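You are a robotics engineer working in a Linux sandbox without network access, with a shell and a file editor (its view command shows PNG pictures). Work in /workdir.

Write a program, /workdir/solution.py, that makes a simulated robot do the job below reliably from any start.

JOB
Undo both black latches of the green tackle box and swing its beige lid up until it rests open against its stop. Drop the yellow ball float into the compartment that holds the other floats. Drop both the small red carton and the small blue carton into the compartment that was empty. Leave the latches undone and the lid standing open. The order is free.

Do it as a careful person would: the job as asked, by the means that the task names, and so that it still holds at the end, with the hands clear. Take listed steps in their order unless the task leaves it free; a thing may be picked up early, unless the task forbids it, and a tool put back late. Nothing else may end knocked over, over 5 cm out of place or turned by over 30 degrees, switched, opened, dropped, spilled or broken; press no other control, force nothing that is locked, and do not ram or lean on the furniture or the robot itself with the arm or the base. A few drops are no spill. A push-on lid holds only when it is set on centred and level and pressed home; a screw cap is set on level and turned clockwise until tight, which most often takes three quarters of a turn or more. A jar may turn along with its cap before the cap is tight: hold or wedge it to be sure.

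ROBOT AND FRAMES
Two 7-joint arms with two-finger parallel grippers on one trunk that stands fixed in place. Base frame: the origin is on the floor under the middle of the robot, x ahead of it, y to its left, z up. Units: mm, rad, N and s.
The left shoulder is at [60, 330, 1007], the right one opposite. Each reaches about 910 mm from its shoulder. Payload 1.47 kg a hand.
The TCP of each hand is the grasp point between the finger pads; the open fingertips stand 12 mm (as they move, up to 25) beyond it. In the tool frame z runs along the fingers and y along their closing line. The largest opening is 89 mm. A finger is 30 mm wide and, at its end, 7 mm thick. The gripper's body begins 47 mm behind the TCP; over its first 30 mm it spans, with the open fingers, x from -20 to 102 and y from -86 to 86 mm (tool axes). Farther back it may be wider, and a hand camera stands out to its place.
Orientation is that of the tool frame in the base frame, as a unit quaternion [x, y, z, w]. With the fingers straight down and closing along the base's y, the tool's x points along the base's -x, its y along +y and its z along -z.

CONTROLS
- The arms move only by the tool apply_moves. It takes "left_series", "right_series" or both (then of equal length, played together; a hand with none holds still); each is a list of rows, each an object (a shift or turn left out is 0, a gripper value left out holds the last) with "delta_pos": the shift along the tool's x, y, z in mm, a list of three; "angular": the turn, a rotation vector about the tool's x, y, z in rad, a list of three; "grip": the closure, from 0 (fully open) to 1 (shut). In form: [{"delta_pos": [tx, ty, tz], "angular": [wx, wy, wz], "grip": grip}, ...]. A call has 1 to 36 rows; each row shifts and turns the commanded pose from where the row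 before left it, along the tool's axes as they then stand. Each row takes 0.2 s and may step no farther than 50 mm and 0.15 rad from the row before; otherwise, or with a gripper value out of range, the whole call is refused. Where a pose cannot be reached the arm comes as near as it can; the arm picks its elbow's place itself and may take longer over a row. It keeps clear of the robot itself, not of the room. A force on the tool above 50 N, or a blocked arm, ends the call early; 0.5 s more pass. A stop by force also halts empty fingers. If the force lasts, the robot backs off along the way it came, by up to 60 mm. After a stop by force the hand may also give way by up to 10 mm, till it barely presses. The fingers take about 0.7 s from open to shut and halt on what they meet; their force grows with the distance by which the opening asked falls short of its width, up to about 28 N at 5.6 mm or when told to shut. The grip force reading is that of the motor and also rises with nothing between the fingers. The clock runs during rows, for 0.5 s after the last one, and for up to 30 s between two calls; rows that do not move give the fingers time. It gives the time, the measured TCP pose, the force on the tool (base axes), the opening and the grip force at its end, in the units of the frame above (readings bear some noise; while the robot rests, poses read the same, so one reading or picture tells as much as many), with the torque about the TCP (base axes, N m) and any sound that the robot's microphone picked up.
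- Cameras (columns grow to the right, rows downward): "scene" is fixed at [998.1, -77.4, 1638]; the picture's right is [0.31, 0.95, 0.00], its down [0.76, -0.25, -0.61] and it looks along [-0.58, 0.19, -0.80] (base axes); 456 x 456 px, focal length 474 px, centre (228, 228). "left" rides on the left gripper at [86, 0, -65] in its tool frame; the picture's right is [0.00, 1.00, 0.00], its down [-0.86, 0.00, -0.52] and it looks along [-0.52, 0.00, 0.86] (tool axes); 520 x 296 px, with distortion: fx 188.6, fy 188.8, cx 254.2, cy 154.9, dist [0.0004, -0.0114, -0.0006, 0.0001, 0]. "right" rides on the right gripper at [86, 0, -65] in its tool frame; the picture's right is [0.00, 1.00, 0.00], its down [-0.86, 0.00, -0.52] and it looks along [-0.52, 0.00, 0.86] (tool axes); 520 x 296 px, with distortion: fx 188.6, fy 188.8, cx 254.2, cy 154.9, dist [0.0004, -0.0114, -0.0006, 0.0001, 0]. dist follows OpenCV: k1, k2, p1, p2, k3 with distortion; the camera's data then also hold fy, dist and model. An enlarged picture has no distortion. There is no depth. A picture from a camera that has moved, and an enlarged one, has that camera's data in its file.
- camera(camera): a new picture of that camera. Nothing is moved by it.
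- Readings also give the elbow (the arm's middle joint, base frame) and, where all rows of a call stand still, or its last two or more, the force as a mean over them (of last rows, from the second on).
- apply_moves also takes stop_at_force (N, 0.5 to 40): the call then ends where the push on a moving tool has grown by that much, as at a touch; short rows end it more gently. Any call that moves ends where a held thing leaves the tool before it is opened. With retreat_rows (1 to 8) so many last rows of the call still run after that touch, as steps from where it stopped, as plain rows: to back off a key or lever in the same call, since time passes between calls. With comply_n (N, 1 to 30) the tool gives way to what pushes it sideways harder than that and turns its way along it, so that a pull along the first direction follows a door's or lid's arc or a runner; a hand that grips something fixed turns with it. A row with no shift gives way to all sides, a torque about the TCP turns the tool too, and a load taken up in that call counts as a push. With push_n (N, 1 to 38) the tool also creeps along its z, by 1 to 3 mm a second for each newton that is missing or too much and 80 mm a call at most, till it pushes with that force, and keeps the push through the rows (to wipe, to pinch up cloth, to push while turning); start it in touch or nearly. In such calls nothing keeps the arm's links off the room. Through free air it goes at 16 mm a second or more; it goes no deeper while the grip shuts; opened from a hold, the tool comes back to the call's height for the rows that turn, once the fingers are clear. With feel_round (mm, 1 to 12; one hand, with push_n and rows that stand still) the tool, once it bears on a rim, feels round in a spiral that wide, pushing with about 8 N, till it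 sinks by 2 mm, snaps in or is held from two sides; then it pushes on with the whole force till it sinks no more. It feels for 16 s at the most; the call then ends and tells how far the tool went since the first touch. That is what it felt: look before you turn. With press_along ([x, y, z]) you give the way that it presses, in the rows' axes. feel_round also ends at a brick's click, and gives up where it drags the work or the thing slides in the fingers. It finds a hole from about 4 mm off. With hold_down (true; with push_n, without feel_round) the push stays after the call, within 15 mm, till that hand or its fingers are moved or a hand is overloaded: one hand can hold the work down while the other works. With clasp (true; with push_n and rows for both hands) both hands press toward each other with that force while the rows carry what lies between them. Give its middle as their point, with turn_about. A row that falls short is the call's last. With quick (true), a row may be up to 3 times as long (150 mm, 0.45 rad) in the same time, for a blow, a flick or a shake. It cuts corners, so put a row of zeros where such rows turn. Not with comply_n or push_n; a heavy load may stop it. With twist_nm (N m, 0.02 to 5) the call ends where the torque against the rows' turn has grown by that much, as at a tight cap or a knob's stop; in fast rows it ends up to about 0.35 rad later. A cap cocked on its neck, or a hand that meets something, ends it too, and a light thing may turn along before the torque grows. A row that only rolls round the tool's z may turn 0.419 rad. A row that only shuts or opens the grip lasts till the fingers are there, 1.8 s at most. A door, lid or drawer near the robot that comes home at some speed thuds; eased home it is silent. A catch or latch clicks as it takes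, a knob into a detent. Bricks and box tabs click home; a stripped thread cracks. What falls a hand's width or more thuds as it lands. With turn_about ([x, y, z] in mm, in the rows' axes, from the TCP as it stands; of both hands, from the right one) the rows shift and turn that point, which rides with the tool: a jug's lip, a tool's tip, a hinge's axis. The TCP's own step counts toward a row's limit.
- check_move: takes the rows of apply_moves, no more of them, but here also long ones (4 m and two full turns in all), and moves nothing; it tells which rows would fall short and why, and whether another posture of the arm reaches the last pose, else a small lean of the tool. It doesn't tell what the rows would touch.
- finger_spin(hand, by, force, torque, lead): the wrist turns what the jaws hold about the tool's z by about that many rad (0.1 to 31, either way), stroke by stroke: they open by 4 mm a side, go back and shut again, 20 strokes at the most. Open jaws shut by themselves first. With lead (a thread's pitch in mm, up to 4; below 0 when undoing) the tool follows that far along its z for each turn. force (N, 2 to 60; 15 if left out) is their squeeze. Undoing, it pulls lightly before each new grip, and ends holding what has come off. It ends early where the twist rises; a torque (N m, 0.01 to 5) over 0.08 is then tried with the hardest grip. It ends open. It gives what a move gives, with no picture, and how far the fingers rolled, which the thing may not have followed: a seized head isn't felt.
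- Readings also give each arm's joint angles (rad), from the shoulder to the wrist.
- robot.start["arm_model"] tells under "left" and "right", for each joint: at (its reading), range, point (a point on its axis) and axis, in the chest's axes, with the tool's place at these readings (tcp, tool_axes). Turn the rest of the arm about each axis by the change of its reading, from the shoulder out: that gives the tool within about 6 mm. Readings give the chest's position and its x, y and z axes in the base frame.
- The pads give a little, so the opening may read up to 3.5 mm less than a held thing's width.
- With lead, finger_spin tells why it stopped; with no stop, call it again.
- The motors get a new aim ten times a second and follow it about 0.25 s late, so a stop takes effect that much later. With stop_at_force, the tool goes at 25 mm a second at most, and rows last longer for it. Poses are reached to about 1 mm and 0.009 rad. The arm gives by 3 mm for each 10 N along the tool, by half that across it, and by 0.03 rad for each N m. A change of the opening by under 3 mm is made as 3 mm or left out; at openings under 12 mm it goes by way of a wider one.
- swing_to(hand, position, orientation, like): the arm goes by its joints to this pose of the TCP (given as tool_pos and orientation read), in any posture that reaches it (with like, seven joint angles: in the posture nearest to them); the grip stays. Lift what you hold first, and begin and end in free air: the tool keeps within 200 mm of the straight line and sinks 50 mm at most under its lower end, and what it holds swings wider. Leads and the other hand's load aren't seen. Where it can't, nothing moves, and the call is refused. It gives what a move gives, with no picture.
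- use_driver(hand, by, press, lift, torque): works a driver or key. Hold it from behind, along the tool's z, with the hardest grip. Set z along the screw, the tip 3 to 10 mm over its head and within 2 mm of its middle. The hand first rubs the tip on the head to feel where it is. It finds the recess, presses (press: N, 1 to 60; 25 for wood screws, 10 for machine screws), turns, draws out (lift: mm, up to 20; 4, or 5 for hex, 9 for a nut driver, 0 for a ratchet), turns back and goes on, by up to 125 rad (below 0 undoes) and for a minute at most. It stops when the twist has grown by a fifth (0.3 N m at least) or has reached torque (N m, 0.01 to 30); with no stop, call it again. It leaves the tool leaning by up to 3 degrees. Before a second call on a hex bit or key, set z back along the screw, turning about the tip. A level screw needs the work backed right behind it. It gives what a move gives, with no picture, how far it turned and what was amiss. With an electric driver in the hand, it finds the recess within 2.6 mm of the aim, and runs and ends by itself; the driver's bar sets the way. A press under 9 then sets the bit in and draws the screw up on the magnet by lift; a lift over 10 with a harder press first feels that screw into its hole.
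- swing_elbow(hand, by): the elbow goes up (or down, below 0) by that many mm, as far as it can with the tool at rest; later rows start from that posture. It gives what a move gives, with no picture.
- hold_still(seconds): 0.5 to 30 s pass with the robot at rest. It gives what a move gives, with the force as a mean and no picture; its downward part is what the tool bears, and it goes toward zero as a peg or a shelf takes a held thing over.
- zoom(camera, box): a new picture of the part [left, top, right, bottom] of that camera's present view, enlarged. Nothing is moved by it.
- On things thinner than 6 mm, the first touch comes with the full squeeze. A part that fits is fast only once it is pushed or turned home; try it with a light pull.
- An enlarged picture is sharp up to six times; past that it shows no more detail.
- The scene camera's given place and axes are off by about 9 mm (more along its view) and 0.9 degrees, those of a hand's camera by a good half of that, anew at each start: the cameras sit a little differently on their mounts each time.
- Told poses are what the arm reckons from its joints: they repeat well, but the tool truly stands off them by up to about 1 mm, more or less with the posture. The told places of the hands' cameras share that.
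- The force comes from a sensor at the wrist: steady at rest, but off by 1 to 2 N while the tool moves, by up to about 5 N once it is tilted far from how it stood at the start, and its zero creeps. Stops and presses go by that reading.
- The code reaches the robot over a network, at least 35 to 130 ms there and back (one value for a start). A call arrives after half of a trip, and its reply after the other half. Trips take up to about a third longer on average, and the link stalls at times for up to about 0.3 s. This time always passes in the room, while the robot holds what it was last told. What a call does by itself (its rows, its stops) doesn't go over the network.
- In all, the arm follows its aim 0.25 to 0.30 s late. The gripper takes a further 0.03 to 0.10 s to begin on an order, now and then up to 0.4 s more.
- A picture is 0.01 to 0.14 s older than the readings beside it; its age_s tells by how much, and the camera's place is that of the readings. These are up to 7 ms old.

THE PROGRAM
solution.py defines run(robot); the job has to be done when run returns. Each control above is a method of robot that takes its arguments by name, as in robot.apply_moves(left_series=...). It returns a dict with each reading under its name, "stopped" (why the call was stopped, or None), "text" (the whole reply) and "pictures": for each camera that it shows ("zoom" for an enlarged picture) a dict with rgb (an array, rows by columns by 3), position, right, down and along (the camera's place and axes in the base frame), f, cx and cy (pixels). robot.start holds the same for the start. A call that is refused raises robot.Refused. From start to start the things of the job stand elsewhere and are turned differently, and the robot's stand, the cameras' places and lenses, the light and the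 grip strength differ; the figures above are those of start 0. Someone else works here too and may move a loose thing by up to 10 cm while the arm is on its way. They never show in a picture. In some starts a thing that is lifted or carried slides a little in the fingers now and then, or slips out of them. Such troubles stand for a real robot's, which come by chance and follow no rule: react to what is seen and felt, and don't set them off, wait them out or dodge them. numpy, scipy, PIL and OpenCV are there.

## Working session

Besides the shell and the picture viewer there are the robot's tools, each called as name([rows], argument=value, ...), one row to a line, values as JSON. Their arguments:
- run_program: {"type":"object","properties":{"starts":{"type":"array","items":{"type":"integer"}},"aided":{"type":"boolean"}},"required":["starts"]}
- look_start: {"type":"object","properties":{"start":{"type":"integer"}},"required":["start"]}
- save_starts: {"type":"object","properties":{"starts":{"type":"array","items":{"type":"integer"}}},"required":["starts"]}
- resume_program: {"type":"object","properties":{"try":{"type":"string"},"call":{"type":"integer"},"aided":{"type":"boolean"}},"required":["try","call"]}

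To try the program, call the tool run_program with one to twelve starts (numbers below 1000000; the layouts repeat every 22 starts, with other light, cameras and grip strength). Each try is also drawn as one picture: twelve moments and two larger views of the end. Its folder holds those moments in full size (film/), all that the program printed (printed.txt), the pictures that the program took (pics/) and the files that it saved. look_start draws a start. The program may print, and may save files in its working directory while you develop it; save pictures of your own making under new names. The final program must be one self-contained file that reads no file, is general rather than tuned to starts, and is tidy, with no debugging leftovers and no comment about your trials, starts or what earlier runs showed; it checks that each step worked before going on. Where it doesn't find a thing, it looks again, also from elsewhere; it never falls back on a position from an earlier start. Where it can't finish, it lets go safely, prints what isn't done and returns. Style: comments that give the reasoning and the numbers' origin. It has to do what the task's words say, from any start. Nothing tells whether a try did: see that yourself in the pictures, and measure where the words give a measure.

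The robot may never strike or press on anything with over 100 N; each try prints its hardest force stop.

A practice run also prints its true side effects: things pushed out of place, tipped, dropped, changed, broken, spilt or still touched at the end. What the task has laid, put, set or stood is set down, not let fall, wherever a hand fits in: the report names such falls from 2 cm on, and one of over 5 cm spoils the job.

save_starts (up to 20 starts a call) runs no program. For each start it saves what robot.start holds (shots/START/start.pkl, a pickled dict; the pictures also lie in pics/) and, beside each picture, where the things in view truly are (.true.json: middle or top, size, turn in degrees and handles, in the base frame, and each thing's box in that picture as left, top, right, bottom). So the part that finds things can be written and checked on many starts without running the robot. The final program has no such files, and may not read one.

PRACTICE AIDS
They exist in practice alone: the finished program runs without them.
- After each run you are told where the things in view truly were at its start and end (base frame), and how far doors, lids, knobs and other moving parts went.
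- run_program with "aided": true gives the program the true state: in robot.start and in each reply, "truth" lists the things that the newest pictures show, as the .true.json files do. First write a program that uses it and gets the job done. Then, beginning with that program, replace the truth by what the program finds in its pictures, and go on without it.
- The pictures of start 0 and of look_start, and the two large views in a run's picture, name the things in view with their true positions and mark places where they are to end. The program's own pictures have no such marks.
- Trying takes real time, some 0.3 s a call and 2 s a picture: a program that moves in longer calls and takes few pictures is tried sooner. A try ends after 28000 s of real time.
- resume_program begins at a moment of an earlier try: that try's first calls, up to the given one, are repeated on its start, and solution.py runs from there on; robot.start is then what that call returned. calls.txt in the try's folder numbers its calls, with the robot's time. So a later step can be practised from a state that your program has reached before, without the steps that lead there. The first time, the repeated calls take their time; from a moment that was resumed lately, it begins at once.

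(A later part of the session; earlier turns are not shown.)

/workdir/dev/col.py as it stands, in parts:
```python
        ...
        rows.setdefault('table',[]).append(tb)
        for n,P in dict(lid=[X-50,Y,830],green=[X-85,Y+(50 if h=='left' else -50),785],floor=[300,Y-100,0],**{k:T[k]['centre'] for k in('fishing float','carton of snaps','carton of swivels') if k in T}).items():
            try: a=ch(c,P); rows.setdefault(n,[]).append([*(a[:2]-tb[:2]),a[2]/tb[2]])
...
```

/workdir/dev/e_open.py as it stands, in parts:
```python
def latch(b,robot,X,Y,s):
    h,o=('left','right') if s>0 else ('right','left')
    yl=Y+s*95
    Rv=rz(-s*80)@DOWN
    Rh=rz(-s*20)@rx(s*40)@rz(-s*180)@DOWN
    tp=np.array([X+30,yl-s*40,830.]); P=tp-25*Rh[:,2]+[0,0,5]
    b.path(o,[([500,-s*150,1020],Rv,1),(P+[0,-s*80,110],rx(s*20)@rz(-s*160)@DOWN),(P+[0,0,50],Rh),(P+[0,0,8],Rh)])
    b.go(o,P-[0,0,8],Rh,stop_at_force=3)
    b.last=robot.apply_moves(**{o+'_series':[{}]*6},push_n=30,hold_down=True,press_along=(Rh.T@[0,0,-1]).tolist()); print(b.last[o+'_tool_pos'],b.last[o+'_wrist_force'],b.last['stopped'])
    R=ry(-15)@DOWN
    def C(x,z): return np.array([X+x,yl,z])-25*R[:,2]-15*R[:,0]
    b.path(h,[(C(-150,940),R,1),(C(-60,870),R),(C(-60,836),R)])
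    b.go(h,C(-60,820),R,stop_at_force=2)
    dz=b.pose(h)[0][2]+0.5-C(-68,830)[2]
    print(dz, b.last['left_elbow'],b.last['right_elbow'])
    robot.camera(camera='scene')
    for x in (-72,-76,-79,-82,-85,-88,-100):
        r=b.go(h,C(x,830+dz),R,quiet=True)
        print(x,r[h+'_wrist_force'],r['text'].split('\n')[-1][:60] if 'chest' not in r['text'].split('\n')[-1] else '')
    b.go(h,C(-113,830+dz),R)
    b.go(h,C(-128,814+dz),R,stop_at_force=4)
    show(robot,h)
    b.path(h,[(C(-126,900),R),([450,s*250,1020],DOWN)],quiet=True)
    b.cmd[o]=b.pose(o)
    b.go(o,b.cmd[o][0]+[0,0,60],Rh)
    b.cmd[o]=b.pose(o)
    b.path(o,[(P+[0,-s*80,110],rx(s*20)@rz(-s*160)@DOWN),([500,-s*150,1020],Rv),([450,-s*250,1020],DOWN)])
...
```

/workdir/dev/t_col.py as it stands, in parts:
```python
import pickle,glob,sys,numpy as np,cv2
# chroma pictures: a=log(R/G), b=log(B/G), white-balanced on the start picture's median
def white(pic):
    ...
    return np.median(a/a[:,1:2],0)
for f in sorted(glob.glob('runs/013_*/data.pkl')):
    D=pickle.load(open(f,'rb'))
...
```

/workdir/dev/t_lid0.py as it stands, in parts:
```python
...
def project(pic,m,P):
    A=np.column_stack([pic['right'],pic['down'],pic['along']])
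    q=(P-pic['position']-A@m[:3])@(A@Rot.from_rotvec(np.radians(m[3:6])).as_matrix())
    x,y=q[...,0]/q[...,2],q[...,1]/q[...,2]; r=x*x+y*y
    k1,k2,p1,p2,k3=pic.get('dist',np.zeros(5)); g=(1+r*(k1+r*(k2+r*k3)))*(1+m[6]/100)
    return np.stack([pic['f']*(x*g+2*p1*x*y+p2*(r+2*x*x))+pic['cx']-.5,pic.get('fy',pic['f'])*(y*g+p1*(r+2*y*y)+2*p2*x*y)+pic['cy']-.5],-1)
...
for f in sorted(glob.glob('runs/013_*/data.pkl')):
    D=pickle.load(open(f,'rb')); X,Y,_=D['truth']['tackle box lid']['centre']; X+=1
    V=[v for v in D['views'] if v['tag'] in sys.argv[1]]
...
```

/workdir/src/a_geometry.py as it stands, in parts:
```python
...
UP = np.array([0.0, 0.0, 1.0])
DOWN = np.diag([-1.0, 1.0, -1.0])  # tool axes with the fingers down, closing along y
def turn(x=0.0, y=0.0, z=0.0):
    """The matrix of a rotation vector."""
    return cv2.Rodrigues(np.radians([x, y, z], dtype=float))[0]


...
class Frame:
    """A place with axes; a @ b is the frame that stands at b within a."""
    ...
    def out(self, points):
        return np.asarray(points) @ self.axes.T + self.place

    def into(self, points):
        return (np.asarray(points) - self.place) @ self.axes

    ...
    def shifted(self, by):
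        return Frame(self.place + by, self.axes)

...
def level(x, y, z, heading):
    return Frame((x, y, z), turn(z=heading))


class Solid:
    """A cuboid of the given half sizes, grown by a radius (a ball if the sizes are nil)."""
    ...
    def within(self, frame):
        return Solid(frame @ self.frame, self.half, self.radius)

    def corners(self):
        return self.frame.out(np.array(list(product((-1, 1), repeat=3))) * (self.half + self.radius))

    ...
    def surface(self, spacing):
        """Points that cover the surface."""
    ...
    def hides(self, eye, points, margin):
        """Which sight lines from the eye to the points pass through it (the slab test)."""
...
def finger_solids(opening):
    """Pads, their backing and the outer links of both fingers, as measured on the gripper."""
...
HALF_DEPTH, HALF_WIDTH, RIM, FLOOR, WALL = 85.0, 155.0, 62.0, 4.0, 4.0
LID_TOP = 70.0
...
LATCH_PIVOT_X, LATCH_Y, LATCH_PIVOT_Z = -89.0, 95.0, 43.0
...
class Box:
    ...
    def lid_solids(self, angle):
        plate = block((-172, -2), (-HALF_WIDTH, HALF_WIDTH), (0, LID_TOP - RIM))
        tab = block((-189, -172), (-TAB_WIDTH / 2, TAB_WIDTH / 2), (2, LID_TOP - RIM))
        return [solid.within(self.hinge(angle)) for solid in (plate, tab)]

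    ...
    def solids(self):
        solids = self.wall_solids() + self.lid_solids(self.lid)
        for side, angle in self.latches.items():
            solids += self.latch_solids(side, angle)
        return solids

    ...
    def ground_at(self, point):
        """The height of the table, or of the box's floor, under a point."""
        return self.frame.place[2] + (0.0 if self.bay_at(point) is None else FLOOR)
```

```bash
cd /workdir && cat > src/b_vision.py <<'E'
# ------------------------------------------------------------------------------------- seeing
# Colours are judged by log(red / green) and log(blue / green), after a white balance on the
# grey room: shade does not change these. The limits lie about midway between the table (0, 0)
# and the colour, which is given beside each.

def beige(red, blue):  # (0.0, -0.17)
    return (np.abs(red) < 0.11) & (blue < -0.08) & (blue > -0.35)


def green(red, blue):  # (-0.25, -0.15)
    return (red < -0.10) & (blue < 0.06)


def yellow(red, blue):  # (0.1, -1.6)
    return (np.abs(red) < 0.3) & (blue < -0.6)


def carton_red(red, blue):  # (0.9, -0.15), paler where the white print blurs into it
    return (red > 0.33) & (blue > -0.55)


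def carton_blue(red, blue):  # (-0.7, 0.5)
    return (red < -0.2) & (blue > 0.17)


def float_paint(red, blue):  # any strong warm colour: red, orange, yellow
    return red - blue > 0.6


def tints(rgb):
    logs = np.log(rgb + 3.0)  # the offset keeps the grain of black pixels from counting as colour
    return logs[..., 0] - logs[..., 1], logs[..., 2] - logs[..., 1]


class Eye:
    """What is learnt about one camera: its colour cast and how it sits on its mount."""

    def __init__(self, data):
        rgb = data["rgb"].reshape(-1, 3).astype(float)
        rgb = rgb[(rgb.min(1) > 30) & (rgb.max(1) < 245)]
        self.white = np.median(rgb / rgb[:, 1:2], axis=0)
        self.mount = np.zeros(6)  # shift and turn in the camera's own axes
        self.doubt = 10.0  # how far a sight line may be off at the fingers


class Picture:
    def __init__(self, data, eye, screens=()):
        """screens: solids that ride with the camera and hide part of the room."""
        self.eye, self.screens = eye, list(screens)
        self.rgb = (data["rgb"] / eye.white).astype(np.float32)
        self.told = Frame(data["position"], np.column_stack([data["right"], data["down"], data["along"]]))
        self.focal = np.array([data["f"], data.get("fy", data["f"])])
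        self.centre = np.array([data["cx"], data["cy"]]) - 0.5  # as an array index
        self.dist = np.array(data.get("dist", np.zeros(5)), float)

    def camera(self, mount=None):
        mount = self.eye.mount if mount is None else mount
        return self.told @ Frame(mount[:3], turn(*mount[3:]))

    def pixels(self, points, mount=None):
        local = self.camera(mount).into(points)
        # The lens formula holds only near the field of view; clipped points still land outside it.
        x, y = (np.clip(local[..., i] / np.maximum(local[..., 2], 1.0), -1.7, 1.7) for i in (0, 1))
        k1, k2, p1, p2, k3 = self.dist
        r = x * x + y * y
        gain = 1 + r * (k1 + r * (k2 + r * k3))
        bent = np.stack([x * gain + 2 * p1 * x * y + p2 * (r + 2 * x * x),
                         y * gain + 2 * p2 * x * y + p1 * (r + 2 * y * y)], -1)
        return bent * self.focal + self.centre

    def on_plane(self, pixels, height):
        """Where the sight lines through these pixels meet a level plane."""
        pixels = np.asarray(pixels, float)
        bent = ((pixels - self.centre) / self.focal).reshape(-1, 1, 2)
        flat = cv2.undistortPoints(bent, np.eye(3), self.dist).reshape(pixels.shape)
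        camera = self.camera()
        rays = np.concatenate([flat, np.ones_like(flat[..., :1])], -1) @ camera.axes.T
        return camera.place + rays * (height - camera.place[2]) / np.minimum(rays[..., 2:], -1e-3)

    def sees(self, points, solids=()):
        pixels = self.pixels(points)
        seen = np.all((pixels > 1) & (pixels < np.array(self.rgb.shape[1::-1]) - 2), axis=-1)
        for solid in self.screens:
            seen &= ~solid.hides(self.camera().place, points, self.eye.doubt)
        for solid in solids:
            seen &= ~solid.hides(self.camera().place, points, 0.5)
        return seen

    def colours(self, points):
        """The colours at a two-dimensional array of points."""
        return cv2.remap(self.rgb, self.pixels(points).astype(np.float32), None, cv2.INTER_LINEAR)

    def votes(self, points, colour, solids=()):
        """1 where a point has the colour, -1 where it has not, 0 where it cannot be seen."""
        return np.where(colour(*tints(self.colours(points))), 1.0, -1.0) * self.sees(points, solids)


def plane(xs, ys, height):
    """A two-dimensional array of points; rows follow x."""
    x, y = np.meshgrid(xs, ys, indexing="ij")
    return np.stack([x, y, np.full(x.shape, float(height))], -1)


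def search_box(pictures, table_heights, is_open):
    """The box's rough frame, or None: the best box-sized rectangle in a view from above."""
    colour, rise = (green, RIM) if is_open else (beige, LID_TOP)
    cell, band = 5.0, 20.0
    xs, ys = np.arange(300, 1000, cell), np.arange(-600, 600, cell)  # all that the arms reach
    around = plane(np.arange(-200, 201, cell), np.arange(-200, 201, cell), 0)
    best, best_score = None, 0.4  # a perfect match scores 1
    for table in table_heights:
        votes = sum(picture.votes(plane(xs, ys, table + rise), colour) for picture in pictures)
        votes = np.sign(votes).astype(np.float32)
        for heading in range(-40, 41, 4):
            beyond = (np.abs(around @ turn(z=heading))[..., :2] - (HALF_DEPTH, HALF_WIDTH)).max(-1)
            inside, ring = beyond < 0, (beyond >= 0) & (beyond < band)
            scores = cv2.filter2D(votes, -1, (inside / inside.sum() - ring / ring.sum()) / 2)
            i, j = np.unravel_index(scores.argmax(), scores.shape)
            if scores[i, j] > best_score:
                best, best_score = level(xs[i], ys[j], table, heading), scores[i, j]
    return best


def outline_marks(picture, frame, is_open, reach):
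    """Short pieces of the box's outline, and where the picture shows each of them.

    The outline is that of the lid or, once that is up, of the green body. Returns the pieces'
    middles (box frame), the pixels, the outward directions in the picture and how many pieces
    are in view. reach is how many pixels to either side are searched.
    """
    along = np.arange(-135.0, 136, 15)
    front = along[(np.abs(along) > 40) & (np.abs(np.abs(along) - LATCH_Y) > 27)]  # no tab or latch
    pieces = np.array([(HALF_DEPTH, y, 1, 0) for y in along] + [(-HALF_DEPTH, y, -1, 0) for y in front]
                      + [(x, side * HALF_WIDTH, 0, side) for x in np.arange(-67.5, 68, 15) for side in (1, -1)])
    # A side that faces the camera adds its lower edge to the outline, any other its upper one.
    facing = np.sum((frame.into(picture.camera().place)[:2] - pieces[:, :2]) * pieces[:, 2:], axis=1) > 0
    low, high = (0.0, RIM) if is_open else (RIM, LID_TOP)
    middles = np.column_stack([pieces[:, :2], np.where(facing, low, high)])
    ways = np.column_stack([-pieces[:, 3], pieces[:, 2], np.zeros(len(pieces))])
    points = frame.out(middles[:, None] + ways[:, None] * np.linspace(-7, 7, 9)[:, None])
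    pixels, seen = picture.pixels(points), picture.sees(points).all(1)
    normals = (pixels[:, -1] - pixels[:, 0])[:, ::-1] * (1, -1)
    normals /= np.linalg.norm(normals, axis=1, keepdims=True) + 1e-9
    normals *= np.sign(np.sum((pixels[:, 4] - picture.pixels(frame.place + high * UP)) * normals, 1))[:, None]

    offsets = np.arange(-reach - 3, reach + 3.1, 0.25)
    across = (pixels[:, :, None] + normals[:, None, None] * offsets[:, None])[..., ::-1]
    profiles = np.stack([map_coordinates(picture.rgb[..., c], np.moveaxis(across, -1, 0), mode="nearest").mean(1)
                         for c in range(3)], -1)
    if reach > 2:  # far off, only the box's own colour tells its edge from others
        tint = profiles[..., 1] - profiles[..., 0 if is_open else 2]
        slopes = -gaussian_filter1d(tint, 4, axis=1, order=1)
    else:  # close by, the whole contrast is sharper
        slopes = np.linalg.norm(gaussian_filter1d(profiles, 2, axis=1, order=1), axis=-1)
    slopes, offsets = slopes[:, 12:-12], offsets[12:-12]
    found = offsets[slopes.argmax(1)]
    good = seen & (np.abs(found) < reach) & (slopes.max(1) > 0.25)  # a grey level per pixel
    return middles[good], (pixels[:, 4] + normals * found[:, None])[good], normals[good], seen.sum()


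def fit_box(pictures, guess, is_open, calibrate=False):
    """The box's frame to about a millimetre, or None if the outline is not where guessed.

    With calibrate, the table's height and the cameras' mounts are fitted too: a mount error
    turns with the hand, so pictures from different sides tell it apart from the box's place.
    """
    eyes = list({id(picture.eye): picture.eye for picture in pictures}.values())
    values = np.concatenate([guess.place, [guess.heading()]] + [eye.mount for eye in eyes])
    mount_spread = np.tile([6, 6, 6, 0.6, 0.6, 0.6], len(eyes))  # from the robot's data sheet
    free = np.arange(len(values)) if calibrate else np.array([0, 1, 3])

    def misses(trial):
        values[free] = trial
        frame, mounts = level(*values[:4]), values[4:].reshape(-1, 6)
        return [np.sum((picture.pixels(frame.out(middles), mounts[eyes.index(picture.eye)]) - found) * normals, 1)
                for picture, (middles, found, normals, _) in zip(pictures, marks)]

    for reach in (14, 8, 4, 2, 1.5):
        marks = [outline_marks(picture, level(*values[:4]), is_open, reach) for picture in pictures]
        if sum(len(mark[0]) for mark in marks) < 12:
            return None
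        best = least_squares(lambda trial: np.concatenate(misses(trial) + [0.3 * values[4:] / mount_spread]),
                             values[free], loss="soft_l1", f_scale=0.4).x
        agree = np.abs(np.concatenate(misses(best))) < 1.0
        for eye, mount in zip(eyes, values[4:].reshape(-1, 6)):
            eye.mount = mount.copy()
    on_ends = np.abs(np.concatenate([mark[0][:, 1] for mark in marks])) == HALF_WIDTH
    if agree.sum() < 0.55 * sum(mark[3] for mark in marks) or min(sum(agree & on_ends), sum(agree & ~on_ends)) < 5:
        return None
    return level(*values[:4])


def lid_angle(picture, box):
    """The angle at which the lid would cover most beige and least of anything else."""
    rows, columns = picture.rgb.shape[:2]
    pixels = plane(np.arange(rows), np.arange(columns), 0)[..., 1::-1]
    votes = np.where(beige(*tints(cv2.blur(picture.rgb, (3, 3)))), 1, -1)
    votes *= picture.sees(picture.on_plane(pixels, box.frame.place[2]))
    angles = np.arange(0.0, 115)
    return angles[np.argmax([votes[covered(picture, box.lid_solids(a))].sum() for a in angles])]


def covered(picture, solids):
    """The pixels that these solids would cover."""
    canvas = np.zeros(picture.rgb.shape[:2], np.uint8)
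    for solid in solids:
        hull = cv2.convexHull(np.rint(picture.pixels(solid.corners()) * 16).astype(np.int32))
        cv2.fillConvexPoly(canvas, hull, 1, shift=4)
    return canvas > 0


class Thing:
    """A loose thing: its colour, the ways it can lie, and where it was last seen."""

    def __init__(self, name, colour, shapes):
        self.name, self.colour, self.shapes = name, colour, shapes
        self.solid = None


BALL_RADIUS, BALL_STEM = 15.0, 7.0  # the floats, as measured
BALL = [Solid(Frame(), (0, 0, 0), BALL_RADIUS)]
CARTON = [Solid(Frame(), half) for half in ((26, 18, 10), (26, 10, 18), (18, 10, 26))]  # 52 x 36 x 20


def blobs(picture, thing, table):
    """The places of patches that have a thing's colour and roughly its size."""
    mask = cv2.morphologyEx(thing.colour(*tints(picture.rgb)).astype(np.uint8), cv2.MORPH_CLOSE, np.ones((3, 3)))
    size = 2 * np.linalg.norm(thing.shapes[0].half) + 2 * thing.shapes[0].radius
    places = []
    for contour in cv2.findContours(mask, cv2.RETR_EXTERNAL, cv2.CHAIN_APPROX_SIMPLE)[0]:
        middle, radius = cv2.minEnclosingCircle(contour)
        place = picture.on_plane(middle, table + 12)
        across = 2 * radius * picture.camera().into(place)[2] / picture.focal[0]
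        if radius > 2 and 0.45 * size < across < 1.8 * size and picture.sees(place):
            places.append(place)
    return places


class Patch:
    """A thing's patch of colour round a point, against which outlines are tried."""

    CELL, CELLS = 0.6, 200  # a square of 120 mm that faces the camera

    def __init__(self, picture, colour, point, solids):
        self.eye = picture.camera().place
        sight = point - self.eye
        self.depth = np.linalg.norm(sight)
        self.face = Frame(self.eye, Rotation.align_vectors([sight], [UP])[0].as_matrix())
        steps = (np.arange(self.CELLS) - self.CELLS / 2) * self.CELL
        points = self.face.out(plane(steps, steps, self.depth))
        # Only what lies nearer than the thing can hide it.
        upper = self.eye + (points - self.eye) * (point[2] + 5 - self.eye[2]) / (points[..., 2:] - self.eye[2])
        self.seen = picture.sees(upper, solids)
        painted = colour(*tints(picture.colours(points))) & picture.sees(points)
        painted = cv2.morphologyEx(painted.astype(np.uint8), cv2.MORPH_OPEN, np.ones((3, 3)))
        labels = cv2.connectedComponents(cv2.dilate(painted, np.ones((7, 7))))[1] * painted
        near = np.hypot(*np.meshgrid(steps, steps)) < 24
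        counts = np.bincount(labels[near], minlength=2)[1:]
        cells = np.argwhere(labels == 1 + counts.argmax())
        self.middle = self.face.out([*(cells.mean(0) - self.CELLS / 2) * self.CELL, self.depth]) if len(cells) else point
        self.seen |= painted > 0
        self.filled = self.fill(cells) & self.seen  # the things are convex: this closes up their print

    def fill(self, cells):
        canvas = np.zeros((self.CELLS, self.CELLS), np.uint8)
        if len(cells):
            cv2.fillConvexPoly(canvas, cv2.convexHull(np.rint(cells[:, ::-1] * 16).astype(np.int32)), 1, shift=4)
        return canvas > 0

    def match(self, points):
        """Overlap over union between the patch and the outline of these points, 0 to 1."""
        local = self.face.into(points)
        outline = self.fill(local[:, :2] / local[:, 2:] * self.depth / self.CELL + self.CELLS / 2)
        # What is hidden counts a little against it: a mere corner is no good evidence.
        union = np.count_nonzero((outline | self.filled) & self.seen) + 0.15 * np.count_nonzero(outline & ~self.seen)
        return np.count_nonzero(outline & self.filled) / (union + 1)


def climb(score, start, steps):
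    """The values near start that score best, and that score."""
    simplex = np.vstack([start, start + np.diag(steps)])
    found = minimize(lambda values: -score(values), start, method="Nelder-Mead",
                     options={"initial_simplex": simplex, "xatol": 0.2, "fatol": 0.002})
    return found.x, -found.fun


def fit_thing(picture, thing, point, box):
    """How a thing lies near a point: its solid, and how well that matches the picture."""
    patch = Patch(picture, thing.colour, point, box.solids())
    sight = patch.middle - patch.eye
    best, best_match = None, -1.0
    for shape in thing.shapes:
        points = shape.surface(5 if shape.radius else 100)
        height = box.ground_at(point) + shape.half[2] + shape.radius
        x, y, _ = patch.eye + sight * (height - patch.eye[2]) / sight[2]

        def score(values):
            return patch.match(level(values[0], values[1], height, values[2]).out(points))

        heading = max(range(0, 180, 10), key=lambda angle: score((x, y, angle)))
        (x, y, heading), match = climb(score, np.array([x, y, heading]), (3, 3, 6))
        if match > best_match:
            best, best_match = shape.within(level(x, y, height, heading)), match
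    return best, best_match


E
cat > dev/t_vis.py <<'E'
import pickle,glob,sys,time,json
exec(open('src/a_geometry.py').read()+open('src/b_vision.py').read())
np.set_printoptions(precision=1,suppress=True,linewidth=200)
TH={'fishing float':Thing('f',yellow,BALL),'carton of swivels':Thing('b',carton_blue,CARTON),'carton of snaps':Thing('r',carton_red,CARTON)}
for f in sorted(glob.glob('runs/013_*/data.pkl')):
    D=pickle.load(open(f,'rb')); X,Y,_=D['truth']['tackle box lid']['centre']; X+=1
    E={h:Eye(D['start']['pictures'][h]) for h in('left','right')}
    def pic(v): return Picture(v['pic'],E[v['hand']],[s.within(Frame(v['p'],v['R'])) for s in finger_solids(v['w'])])
    S=[pic(dict(pic=D['start']['pictures'][h],hand=h,p=D['start'][h+'_tool_pos'],R=DOWN,w=88.7)) for h in E]
    t=time.time(); g=search_box(S,range(660,861,20),False); t1=time.time()-t
    P=[pic(v) for v in D['views'] if v['tag'] in sys.argv[1]]
    t=time.time(); fr=fit_box(P,g,False,True); t2=time.time()-t
    for e in E.values(): e.doubt=3
    print(f[14:16],g.place-[X,Y,760],round(g.heading()),fr.place-[X,Y,760],round(fr.heading(),2),round(t1,1),round(t2,1),E['left'].mount,E['right'].mount)
    box=Box(fr)
    print('    refit',[(fit_box([p],fr.shifted([6,-8,0]),False).place-fr.place)[:2].round(1).tolist() for p in P], [lid_angle(p,box) for p in P[:2]])
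    for v in D['views']:
        n=v['tag'].replace(' zoom','')
        if n not in TH: continue
        p=pic(v); T=D['truth'][n]; out=[]
        t=time.time()
        for b in blobs(p,TH[n],fr.place[2]):
            s,m=fit_thing(p,TH[n],b,box); out.append((round(m,2),(s.frame.place-T['centre']).round(1).tolist(),round((s.frame.heading()-T['yaw']+90)%180-90,1) if not s.radius else 0,s.half[2]))
        out.sort(reverse=True)
        print('    ',v['tag'][-12:],out[0],[o[0] for o in out[1:]],round(time.time()-t,1))
E
python3 dev/t_vis.py ABCD 2>&1 | sed 's/np.float64//g' | cut -c1-210
```

```text
24 [-20.  -5.  20.] 4 [ 0.   0.3 -0.5] 0.65 1.5 1.0 [ 9.2 -4.5 -5.9 -1.3  0.1 -0.9] [-5.2  0.   0.9 -0.2  0.5 -0.6]
    refit [[1.5, -1.1], [0.1, -0.0], [-0.1, -0.2], [1.0, -1.0], [-0.6, 1.1], [-0.2, 0.1], [-0.0, -0.3], [-1.2, 0.6]] [(0.0), (0.0)]
     ton of snaps ((0.93), [-0.3, 1.4, -0.5], (2.0), (10.0)) [(0.81), (0.27), (0.23)] 0.8
     f snaps zoom ((0.99), [-1.4, 2.2, -0.5], (0.8), (10.0)) [] 0.2
     ishing float ((0.94), [0.2, 0.7, -3.5], 0, (0.0)) [] 0.2
     g float zoom ((0.9), [0.6, -0.6, -3.5], 0, (0.0)) [] 0.2
     n of swivels ((0.99), [0.2, 1.6, -0.5], (1.3), (10.0)) [] 0.2
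     swivels zoom ((0.99), [0.1, -0.1, -0.5], (1.2), (10.0)) [] 0.2
25 [-40. -10.  40.] 4 [-0.3 -0.6 -0.3] -0.1 1.5 1.1 [ 2.5  3.5 10.5 -0.3  0.4  0.1] [-5.2  0.1 -0.6  0.1  0.6 -0.1]
    refit [[0.4, -0.1], [-1.0, -0.1], [-0.1, 0.3], [-0.3, 0.1], [1.6, 0.1], [0.5, -0.1], [-0.0, -0.2], [0.5, 0.1]] [(0.0), (0.0)]
     ton of snaps ((0.96), [-0.9, -0.4, -0.3], (-1.0), (10.0)) [(0.73), (0.71), (0.17)] 0.8
     f snaps zoom ((0.99), [-0.8, -0.6, -0.3], (0.1), (10.0)) [] 0.2
     ishing float ((0.94), [1.4, -1.4, -3.3], 0, (0.0)) [] 0.2
     g float zoom ((0.91), [1.5, -1.7, -3.3], 0, (0.0)) [] 0.2
     n of swivels ((0.97), [1.3, -2.0, -0.3], (0.6), (10.0)) [] 0.2
     swivels zoom ((0.98), [1.0, -1.6, -0.3], (0.3), (10.0)) [] 0.2
31 [-10.   0.  20.] -4 [-0.2 -1.  -0.2] -0.05 1.6 1.0 [ -4.8 -12.4   1.3  -0.6   0.2   0.2] [-2.9 -1.1 -8.7  0.   0.2  0.1]
    refit [[0.5, -0.3], [-0.8, -0.1], [-0.2, -0.0], [-0.4, -0.1], [0.3, 0.1], [0.0, 0.1], [0.3, -0.4], [0.5, 1.1]] [(0.0), (0.0)]
     ton of snaps ((0.97), [-0.1, -1.4, -0.2], (-0.5), (10.0)) [] 0.2
     f snaps zoom ((0.99), [-0.0, -1.2, -0.2], (-0.2), (10.0)) [] 0.2
     ishing float ((0.96), [-0.1, -1.6, -3.2], 0, (0.0)) [] 0.2
     g float zoom ((0.91), [0.6, -1.7, -3.2], 0, (0.0)) [] 0.2
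     n of swivels ((0.98), [0.8, -2.0, -0.2], (0.6), (10.0)) [] 0.2
     swivels zoom ((0.99), [0.1, -2.0, -0.2], (0.0), (10.0)) [] 0.2
32 [-10.  -5.  20.] 0 [ 0.7  0.3 -1.2] 0.54 1.5 1.0 [  5.3 -10.8  -9.9  -0.8  -0.4  -0.4] [ 1.8  2.3 11.3  0.2  0.2 -0.5]
    refit [[0.4, -0.4], [0.7, -0.4], [0.1, -0.3], [0.4, -1.2], [-0.1, 0.7], [-0.3, 0.4], [-0.2, -0.0], [-0.6, 0.7]] [(0.0), (0.0)]
     ton of snaps ((0.97), [1.8, 1.3, -1.2], (0.3), (10.0)) [(0.83)] 0.3
     f snaps zoom ((0.99), [0.9, 1.4, -1.2], (0.0), (10.0)) [] 0.2
     ishing float ((0.96), [0.6, 1.7, -4.2], 0, (0.0)) [] 0.2
     g float zoom ((0.9), [0.5, 1.6, -4.2], 0, (0.0)) [] 0.2
     n of swivels ((0.94), [2.4, 0.9, -1.2], (1.3), (10.0)) [] 0.2
     swivels zoom ((0.95), [1.3, 1.5, -1.2], (0.2), (10.0)) [] 0.2
33 [-20. -10.  20.] 4 [ 0.2 -1.2 -1.8] -0.05 1.3 0.9 [-2.5 -2.  -0.7 -0.3  0.6  0.2] [1.1 1.  0.7 0.1 0.4 0.6]
    refit [[0.1, -0.0], [-0.7, -0.3], [-0.9, 0.1], [-0.5, 0.9], [0.0, 0.5], [2.0, -1.0], [0.5, -0.1], [0.6, 0.2]] [(0.0), (0.0)]
     ton of snaps ((0.96), [1.1, -2.4, -1.8], (0.1), (10.0)) [(0.61), (0.32), (0.17)] 0.6
     f snaps zoom ((0.98), [-0.2, -1.8, -1.8], (0.4), (10.0)) [] 0.2
     ishing float ((0.95), [1.3, -2.1, -4.8], 0, (0.0)) [(0.61)] 0.3
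     g float zoom ((0.91), [1.4, -1.3, -4.8], 0, (0.0)) [] 0.1
     n of swivels ((0.96), [2.2, -1.5, -1.8], (1.1), (10.0)) [] 0.1
     swivels zoom ((0.98), [1.4, -1.0, -1.8], (-0.1), (10.0)) [] 0.1
35 [-40.  -5.  40.] 0 [-10.8 -16.2  -2. ] -0.52 1.3 1.0 [-7.2  0.1 35.5  1.2  1.1  1. ] [ 0.9 -5.1 20.2  0.2 -0.4  0.8]
    refit [[-0.1, -0.2], [-0.2, 0.1], [0.0, 0.1], [-0.1, 0.1], [0.8, -0.2], [0.3, 0.0], [0.0, 0.3], [0.2, -0.0]] [(12.0), (0.0)]
     ton of snaps ((0.83), [-8.2, 0.3, 14.0], (-8.5), (26.0)) [] 0.2
     f snaps zoom ((0.83), [-8.7, 0.3, 14.0], (-3.0), (26.0)) [] 0.2
     ishing float ((0.85), [0.1, -0.5, -5.0], 0, (0.0)) [] 0.2
     g float zoom ((0.85), [-0.0, -0.3, -5.0], 0, (0.0)) [] 0.2
     n of swivels ((0.81), [330.2, 587.8, -2.0], (-53.0), (10.0)) [(0.79)] 0.3
     swivels zoom ((0.79), [-12.5, -0.4, 14.0], (3.0), (26.0)) [] 0.2
38 [-40.  -5.  40.] 4 [-0.7 -0.5 -1.8] 0.1 1.2 1.0 [-3.6 -2.4 -9.5 -0.6  0.7  0.1] [-2.4  1.7  2.9  1.1  0.  -0.3]
    refit [[1.2, 0.4], [-0.0, 0.2], [-0.1, -0.8], [-0.2, 0.5], [1.0, -0.4], [0.6, -1.0], [0.7, 0.5], [-0.5, 0.7]] [(0.0), (0.0)]
     ton of snaps ((0.95), [-0.6, -1.5, -1.8], (1.3), (10.0)) [(0.81), (0.53), (0.27)] 0.6
     f snaps zoom ((0.99), [-1.1, -0.5, -1.8], (0.2), (10.0)) [] 0.2
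     ishing float ((0.97), [1.3, -0.1, -4.8], 0, (0.0)) [] 0.1
     g float zoom ((0.94), [1.4, 0.4, -4.8], 0, (0.0)) [] 0.1
     n of swivels ((0.96), [2.0, 0.0, -1.8], (-0.6), (10.0)) [] 0.2
     swivels zoom ((0.98), [1.9, 0.2, -1.8], (-0.0), (10.0)) [] 0.2
43 [-35. -15.  40.] 4 [-10.4 -18.4  -1.6] -0.73 1.3 1.0 [-5.4  0.  27.7  0.9  0.2  0.8] [ 4.8 -8.  29.4 -0.2  0.2  0.8]
    refit [[0.1, 0.0], [-0.2, -0.2], [-0.2, -0.0], [-0.1, 0.1], [-0.6, -0.4], [0.3, -0.2], [0.2, 0.6], [-0.3, 0.1]] [(12.0), (20.0)]
     ton of snaps ((0.86), [470.8, -532.8, -1.6], (-3.9), (10.0)) [(0.81), (0.28)] 0.5
     f snaps zoom ((0.81), [-0.7, -0.2, 6.4], (-0.4), (18.0)) [] 0.1
     ishing float ((0.78), [2.1, 0.1, -4.6], 0, (0.0)) [] 0.1
     g float zoom ((0.82), [2.1, 0.3, -4.6], 0, (0.0)) [] 0.1
     n of swivels ((0.79), [-12.2, 1.9, 14.4], (-3.0), (26.0)) [] 0.2
     swivels zoom ((0.8), [-13.6, 2.2, 14.4], (-2.7), (26.0)) [] 0.1
44 [-35.  -5.  40.] -4 [-4.4 -8.5 -0.4] -0.21 1.3 0.9 [-1.9 -6.6 21.2 -0.3 -0.9  0.2] [ 2.2 -3.2 11.4  0.2 -0.2  0. ]
    refit [[-0.0, -0.8], [0.7, 0.3], [-0.1, 0.1], [0.4, -0.0], [-0.0, 0.0], [-0.4, 0.2], [0.0, -0.2], [-0.3, 0.2]] [(5.0), (1.0)]
     ton of snaps ((0.9), [-0.5, 1.9, -0.4], (-0.9), (10.0)) [] 0.2
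     f snaps zoom ((0.88), [0.9, 1.6, -0.4], (0.6), (10.0)) [] 0.2
     ishing float ((0.92), [1.9, 0.1, -3.4], 0, (0.0)) [(0.17)] 0.3
     g float zoom ((0.95), [1.7, 0.3, -3.4], 0, (0.0)) [] 0.2
     n of swivels ((0.85), [-9.4, -0.6, 15.6], (3.4), (26.0)) [] 0.2
     swivels zoom ((0.86), [-9.6, -1.0, 15.6], (0.2), (26.0)) [] 0.2
```

```bash
cd /workdir && python3 - <<'E'
s=open('dev/t_vis.py').read()
s=s.replace("t=time.time(); fr=fit_box(P,g,False,True)","t=time.time(); g=search_box(P,g.place[2]+np.arange(-60,61,10),False); fr=fit_box(P,g,False,True)")
s=s.replace("    for v in D['views']:\n        n=","    if len(sys.argv)>2: continue\n    for v in D['views']:\n        n=")
s=s.replace("    print('    refit'","    if len(sys.argv)==2: print('    refit'")
open('dev/t_vis.py','w').write(s)
s=open('src/b_vision.py').read()
s=s.replace("    on_ends =","    if DEBUG: print('agree',agree.sum(),sum(m[3] for m in marks))\n    on_ends =")
open('/tmp/b.py','w').write(s)
E
sed -i "s#open('src/b_vision.py').read())#open('/tmp/b.py').read()); DEBUG=len(sys.argv)>2#" dev/t_vis.py
for t in ABCD CBD AD; do echo $t; python3 dev/t_vis.py $t x 2>&1 | paste - - | cut -c1-210; done
```

```text
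ABCD
agree 317 349	24 [-5.  0. 10.] 0 [ 0.   0.3 -0.5] 0.66 1.3 5.0 [ 9.2 -4.5 -5.9 -1.3  0.1 -0.9] [-5.2 -0.   0.9 -0.3  0.5 -0.7]
agree 338 345	25 [-5.  0. 10.] 0 [-0.2 -0.6 -0.2] -0.06 1.2 5.8 [ 2.1  3.6 10.4 -0.3  0.5  0.1] [-5.3 -1.7 -1.3 -0.2  0.6 -0.1]
agree 346 353	31 [5. 0. 0.] 0 [-0.2 -1.  -0.2] -0.04 1.6 6.7 [ -4.9 -12.4   1.3  -0.6   0.3   0.2] [-2.9 -1.1 -8.7  0.   0.2  0.1]
agree 344 349	32 [ 0.  0. 10.] 0 [ 0.7  0.3 -1.1] 0.56 1.7 7.1 [  5.3 -10.8  -9.9  -0.8  -0.4  -0.4] [ 1.9  2.3 11.3  0.2  0.2 -0.5]
agree 334 351	33 [-5. -5. 10.] 0 [ 0.2 -1.2 -1.8] -0.03 1.8 6.9 [-2.6 -2.1 -0.7 -0.3  0.6  0.2] [1.2 0.9 0.8 0.1 0.4 0.6]
agree 342 350	35 [-5. -5. 10.] 0 [-0.7  0.1 -1.2] 0.28 1.7 6.9 [-4.5 -0.7  0.2 -0.1  0.6  0.2] [  1.9  -1.9 -12.8  -0.2  -0.4   0.2]
agree 346 351	38 [-5. -5. 10.] 0 [-0.3 -0.5 -1.8] 0.18 1.8 6.9 [ -4.6  -4.  -10.2  -0.9   0.9   0. ] [-4.6 -5.   0.1 -0.   0.5 -0.4]
agree 350 350	43 [-5. -5. 10.] 0 [-0.2 -1.   0.3] -0.14 1.7 6.9 [-3.1 -0.3 -9.8 -0.4 -0.1  0.2] [ 1.  -2.5 -7.6 -0.3  0.9  0.3]
agree 347 351	44 [-10. -10.  20.] 0 [ 0.7 -0.4  0.3] 0.13 1.7 7.0 [-4.6 -1.7  6.2  0.  -0.5 -0.1] [ 1.6 -3.3 -6.8 -0.3 -0.  -0.2]
CBD
agree 225 260	24 [ 0.  0. 10.] 0 [ 0.1  0.3 -0.2] -0.05 1.7 5.6 [ 8.6 -4.5 -6.2 -1.3  0.1 -0.4] [-5.1  0.5  1.4 -0.1  0.4  0.1]
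agree 254 259	25 [-5.  0. 10.] 0 [-0.1 -0.6 -0.2] -0.07 1.8 5.5 [ 2.1  3.3 10.4 -0.4  0.5  0.1] [-5.  -1.3 -1.1 -0.1  0.6 -0.2]
agree 262 263	31 [5. 0. 0.] 0 [ 0.1 -1.  -0.3] 0.02 1.8 5.5 [ -5.5 -12.8   1.3  -0.6   0.3   0.2] [-3.2 -1.4 -8.5 -0.   0.3  0.1]
agree 260 263	32 [ 0.  5. 10.] 0 [ 0.8  0.3 -1.3] 0.55 1.8 5.5 [  7.2 -11.   -9.7  -0.8  -0.7  -0.5] [ 2.3  1.8 11.2  0.2  0.2 -0.5]
agree 252 261	33 [-5.  0. 10.] 0 [ 0.1 -0.9 -1.8] -0.12 1.6 5.3 [-2.4 -2.6 -1.2 -0.4  0.5  0.3] [1.1 2.5 0.8 0.3 0.3 0.6]
agree 257 260	35 [0. 0. 0.] 0 [-0.4  0.2 -1.2] 0.29 1.7 5.1 [-5.1 -0.9 -0.2 -0.1  0.7  0.2] [  5.1  -1.9 -13.   -0.2  -0.9   0.1]
agree 259 261	38 [-10.  -5.  10.] 0 [-0.1 -0.3 -2. ] -0.03 1.9 5.4 [ -5.2  -4.7 -10.5  -1.    0.9   0.2] [-4.1 -5.   0.2  0.   0.3 -0.3]
agree 260 260	43 [-5. -5. 10.] 0 [-0.1 -0.9  0.2] -0.19 1.7 5.3 [-3.3 -0.8 -9.8 -0.4 -0.1  0.3] [ 1.3 -2.6 -7.6 -0.4  0.8  0.3]
agree 261 262	44 [-5. -5. 10.] 0 [ 1.  -0.4 -0. ] 0.1 1.6 5.5 [-4.9 -2.   6.3 -0.  -0.5 -0.1] [ 2.3 -4.4 -6.5 -0.4 -0.1 -0.2]
AD
agree 173 180	24 [-5.  0. 10.] 0 [  7.8   0.8 -18.1] -0.6 1.8 3.8 [ 6.9 -3.8 14.2 -0.6  0.3  0.1] [-2.4 -2.7 20.   0.1 -0.2  0.5]
agree 169 170	25 [-5.  0. 10.] 0 [-0.5 -0.5  0.1] -0.15 1.7 3.7 [ 3.6  5.6 10.6 -0.   0.3  0.1] [-4.5 -2.1 -1.3 -0.3  0.5 -0. ]
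agree 179 179	31 [-5. -5. 10.] 0 [  4.2  -0.8 -10.7] 0.01 1.6 4.0 [ -3.9 -13.4  12.8  -0.3   0.2   0.1] [ 1.5 -3.1  3.   0.  -0.4 -0.1]
agree 180 180	32 [-5.  0. 10.] 0 [ 10.2   0.5 -23.1] -0.39 1.8 4.0 [  5.5 -13.1  14.2  -0.3  -0.5   0.4] [ 1.  -2.6 35.   0.3  0.1  0.6]
agree 150 157	33 [-5.  0. 10.] 0 [-4.5 -1.1  9.4] -0.3 1.8 3.9 [  2.9   5.6 -10.9   0.6  -0.2   0.3] [  3.8   5.2 -10.3   0.4   0.1   0.8]
agree 156 156	35 [-5.  0. 10.] 0 [-8.8  0.1 17.3] -0.31 1.8 3.9 [ -4.2   4.  -19.   -0.    0.4   0.8] [  1.3   4.1 -31.7   0.   -0.4   0.6]
agree 169 169	38 [-10.  -5.  10.] 0 [-2.3 -0.2  2.6] -0.04 1.8 4.0 [  0.    1.7 -13.8  -0.    0.2   0.1] [ 0.3 -2.1 -4.6  0.3 -0.2 -0.4]
agree 177 177	43 [-5. -5. 10.] 0 [ 3.6 -1.1 -8.2] 0.09 1.7 4.0 [-1.6  0.1 -0.4  0.  -0.2 -0.1] [ 2.8 -3.   1.9 -0.1  0.7  0.1]
agree 180 180	44 [-10. -10.  20.] 0 [  8.4  -0.1 -17.4] -0.31 1.8 3.8 [-4.3 -4.8 25.5  0.3 -0.6  0.2] [ 3.5 -5.9 12.3 -0.1 -0.5  0.2]
```

```bash
cd /workdir && wc -l src/*.py
sed -n 1,12p runs/011_start4/calls.txt | cut -c1-200; cat runs/011_start4/printed.txt | cut -c1-200 | sed -n 1,40p
```

```text
  245 src/a_geometry.py
  306 src/b_vision.py
  551 total
1 0.1 s check_move
2 1.6 s apply_moves
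3 1.7 s check_move
4 3.3 s apply_moves
5 3.3 s check_move
6 10.3 s apply_moves
7 10.3 s check_move
8 11.8 s apply_moves
9 13.5 s apply_moves
10 13.6 s check_move
11 15.7 s apply_moves
12 15.8 s check_move
r 10.3 [674.9 140.8 864.5] e [0.4 0.9 2.3] re 0.1 F [0.3, 0.0, -0.4] w 0.0 []
r 11.8 [675.2 140.8 852.8] e [0.7 0.9 6.6] re 0.1 F [0.1, 0.2, 0.1] w 0.0 ['stopped in row 1 (right hand): the force on the tool changed by as much as was asked; the ']
[677.2, 142.1, 851.7] [-9.3, -5.8, 28.6] None
l 15.7 [597.  194.6 864.2] e [-1.  -0.4  0.2] re 0.5 F [0.1, -0.5, 0.1] w 0.0 []
l 17.0 [597.4 194.8 857.6] e [-0.6 -0.2  9.6] re 0.4 F [1.0, 0.2, 1.2] w 0.0 ['stopped in row 1 (left hand): the force on the tool changed by as much as was asked; the c']
0.06956866623556834 [172.0, 246.0, 1270.0] [254.1, -147.9, 1140.9]
-72 [0.3, 0.0, -0.2] 
-76 [0.3, -0.4, 0.1] 
-79 [6.0, -0.4, -0.1] 
-82 [9.7, -0.7, -0.2] 
-85 [0.0, 0.1, 0.0] 
-88 [0.4, 0.1, 0.0] 
-100 [0.1, -0.2, 0.0] 
l 24.5 [545.2 194.8 858.2] e [ 0.2 -0.2  0.1] re 0.4 F [0.3, -0.2, -0.3] w 0.0 []
l 25.7 [542.  194.7 854.4] e [12.  -0.3 12.3] re 0.4 F [0.3, -0.3, 0.2] w 0.0 ['stopped in row 1 (left hand): the force on the tool changed by as much as was asked; the c']
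    [('left t', 63.7, [546.0, 197.0, 812.0]), ('right ', -0.0, [564.0, 7.0, 823.0]), ('tackle', -0.0, [652.0, 102.0, 826.0])]
r 29.2 [676.4 141.1 881. ] e [ -1.6  -1.6 -30.9] re 2.0 F [0.1, 0.3, -1.3] w 0.0 []
r 36.0 [ 448.7 -249.6 1019.2] e [-1.3  0.4 -0.8] re 0.6 F [-0.1, 0.3, 0.1] w 0.0 []
l 43.0 [674.8  59.3 862.4] e [ 0.3 -0.8  0.2] re 0.1 F [0.0, -0.1, -0.4] w 0.0 []
l 44.5 [674.8  59.7 852. ] e [ 0.3 -0.4  5.8] re 0.2 F [-0.2, -0.4, 0.7] w 0.0 ['stopped in row 1 (left hand): the force on the tool changed by as much as was asked; the c']
[677.0, 59.1, 851.0] [-9.7, 2.9, 29.3] None
r 49.1 [598.1   5.6 865.4] e [0.1 0.6 1.4] re 0.4 F [0.1, 0.2, 0.1] w 0.0 []
r 50.4 [597.7   5.2 858.4] e [-0.3  0.2 10.4] re 0.4 F [-0.3, -0.7, 1.9] w 0.0 ['stopped in row 1 (right hand): the force on the tool changed by as much as was asked; the ']
0.8695686662355229 [245.8, 212.9, 1208.0] [189.9, -182.0, 1230.2]
-72 [0.1, 0.5, -0.1] 
-76 [3.3, 0.7, 0.2] 
-79 [7.3, 1.5, 0.3] 
-82 [13.1, 3.3, 0.4] 
-85 [16.8, 3.5, 0.2] 
-88 [0.4, 0.4, 0.5] 
-100 [0.4, 0.3, 0.1] 
r 58.0 [546.3   5.4 858.6] e [ 1.3  0.4 -0.3] re 0.3 F [0.0, -0.1, 0.3] w 0.0 []
r 59.7 [530.8   4.9 842.7] e [ 0.8 -0.1 -0.2] re 0.3 F [-0.1, 0.0, 0.9] w 0.0 []
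    [('left t', 63.7, [548.0, 194.0, 812.0]), ('right ', 80.0, [546.0, 4.0, 807.0]), ('tackle', -0.0, [653.0, 99.0, 826.0])]
l 63.5 [676.2  59.  888. ] e [ -1.1   0.9 -23.2] re 1.7 F [-0.1, 0.0, -0.5] w 0.0 []
l 69.6 [ 448.8  250.1 1019.4] e [-1.2  0.1 -0.6] re 0.6 F [0.0, -0.3, -0.1] w 0.0 []
l 71.7 [524.8  98.  860.9] e [-0.5 -1.  -0.8] re 0.2 F [0.4, -0.6, 0.0] w 78.8 []
l 73.6 [544.8  98.7 841.6] e [-0.5 -0.3 -0.1] re 0.1 F [0.1, -0.3, -0.3] w 78.8 []
grip 0.3686583990980834 60.0 16.5 [-0.5, -0.8, 0.1]
l 76.4 [545.5  98.6 856.7] e [-0.9 -0.4 -0.8] re 0.1 F [0.2, -1.5, -1.7] w 60.0 []
```

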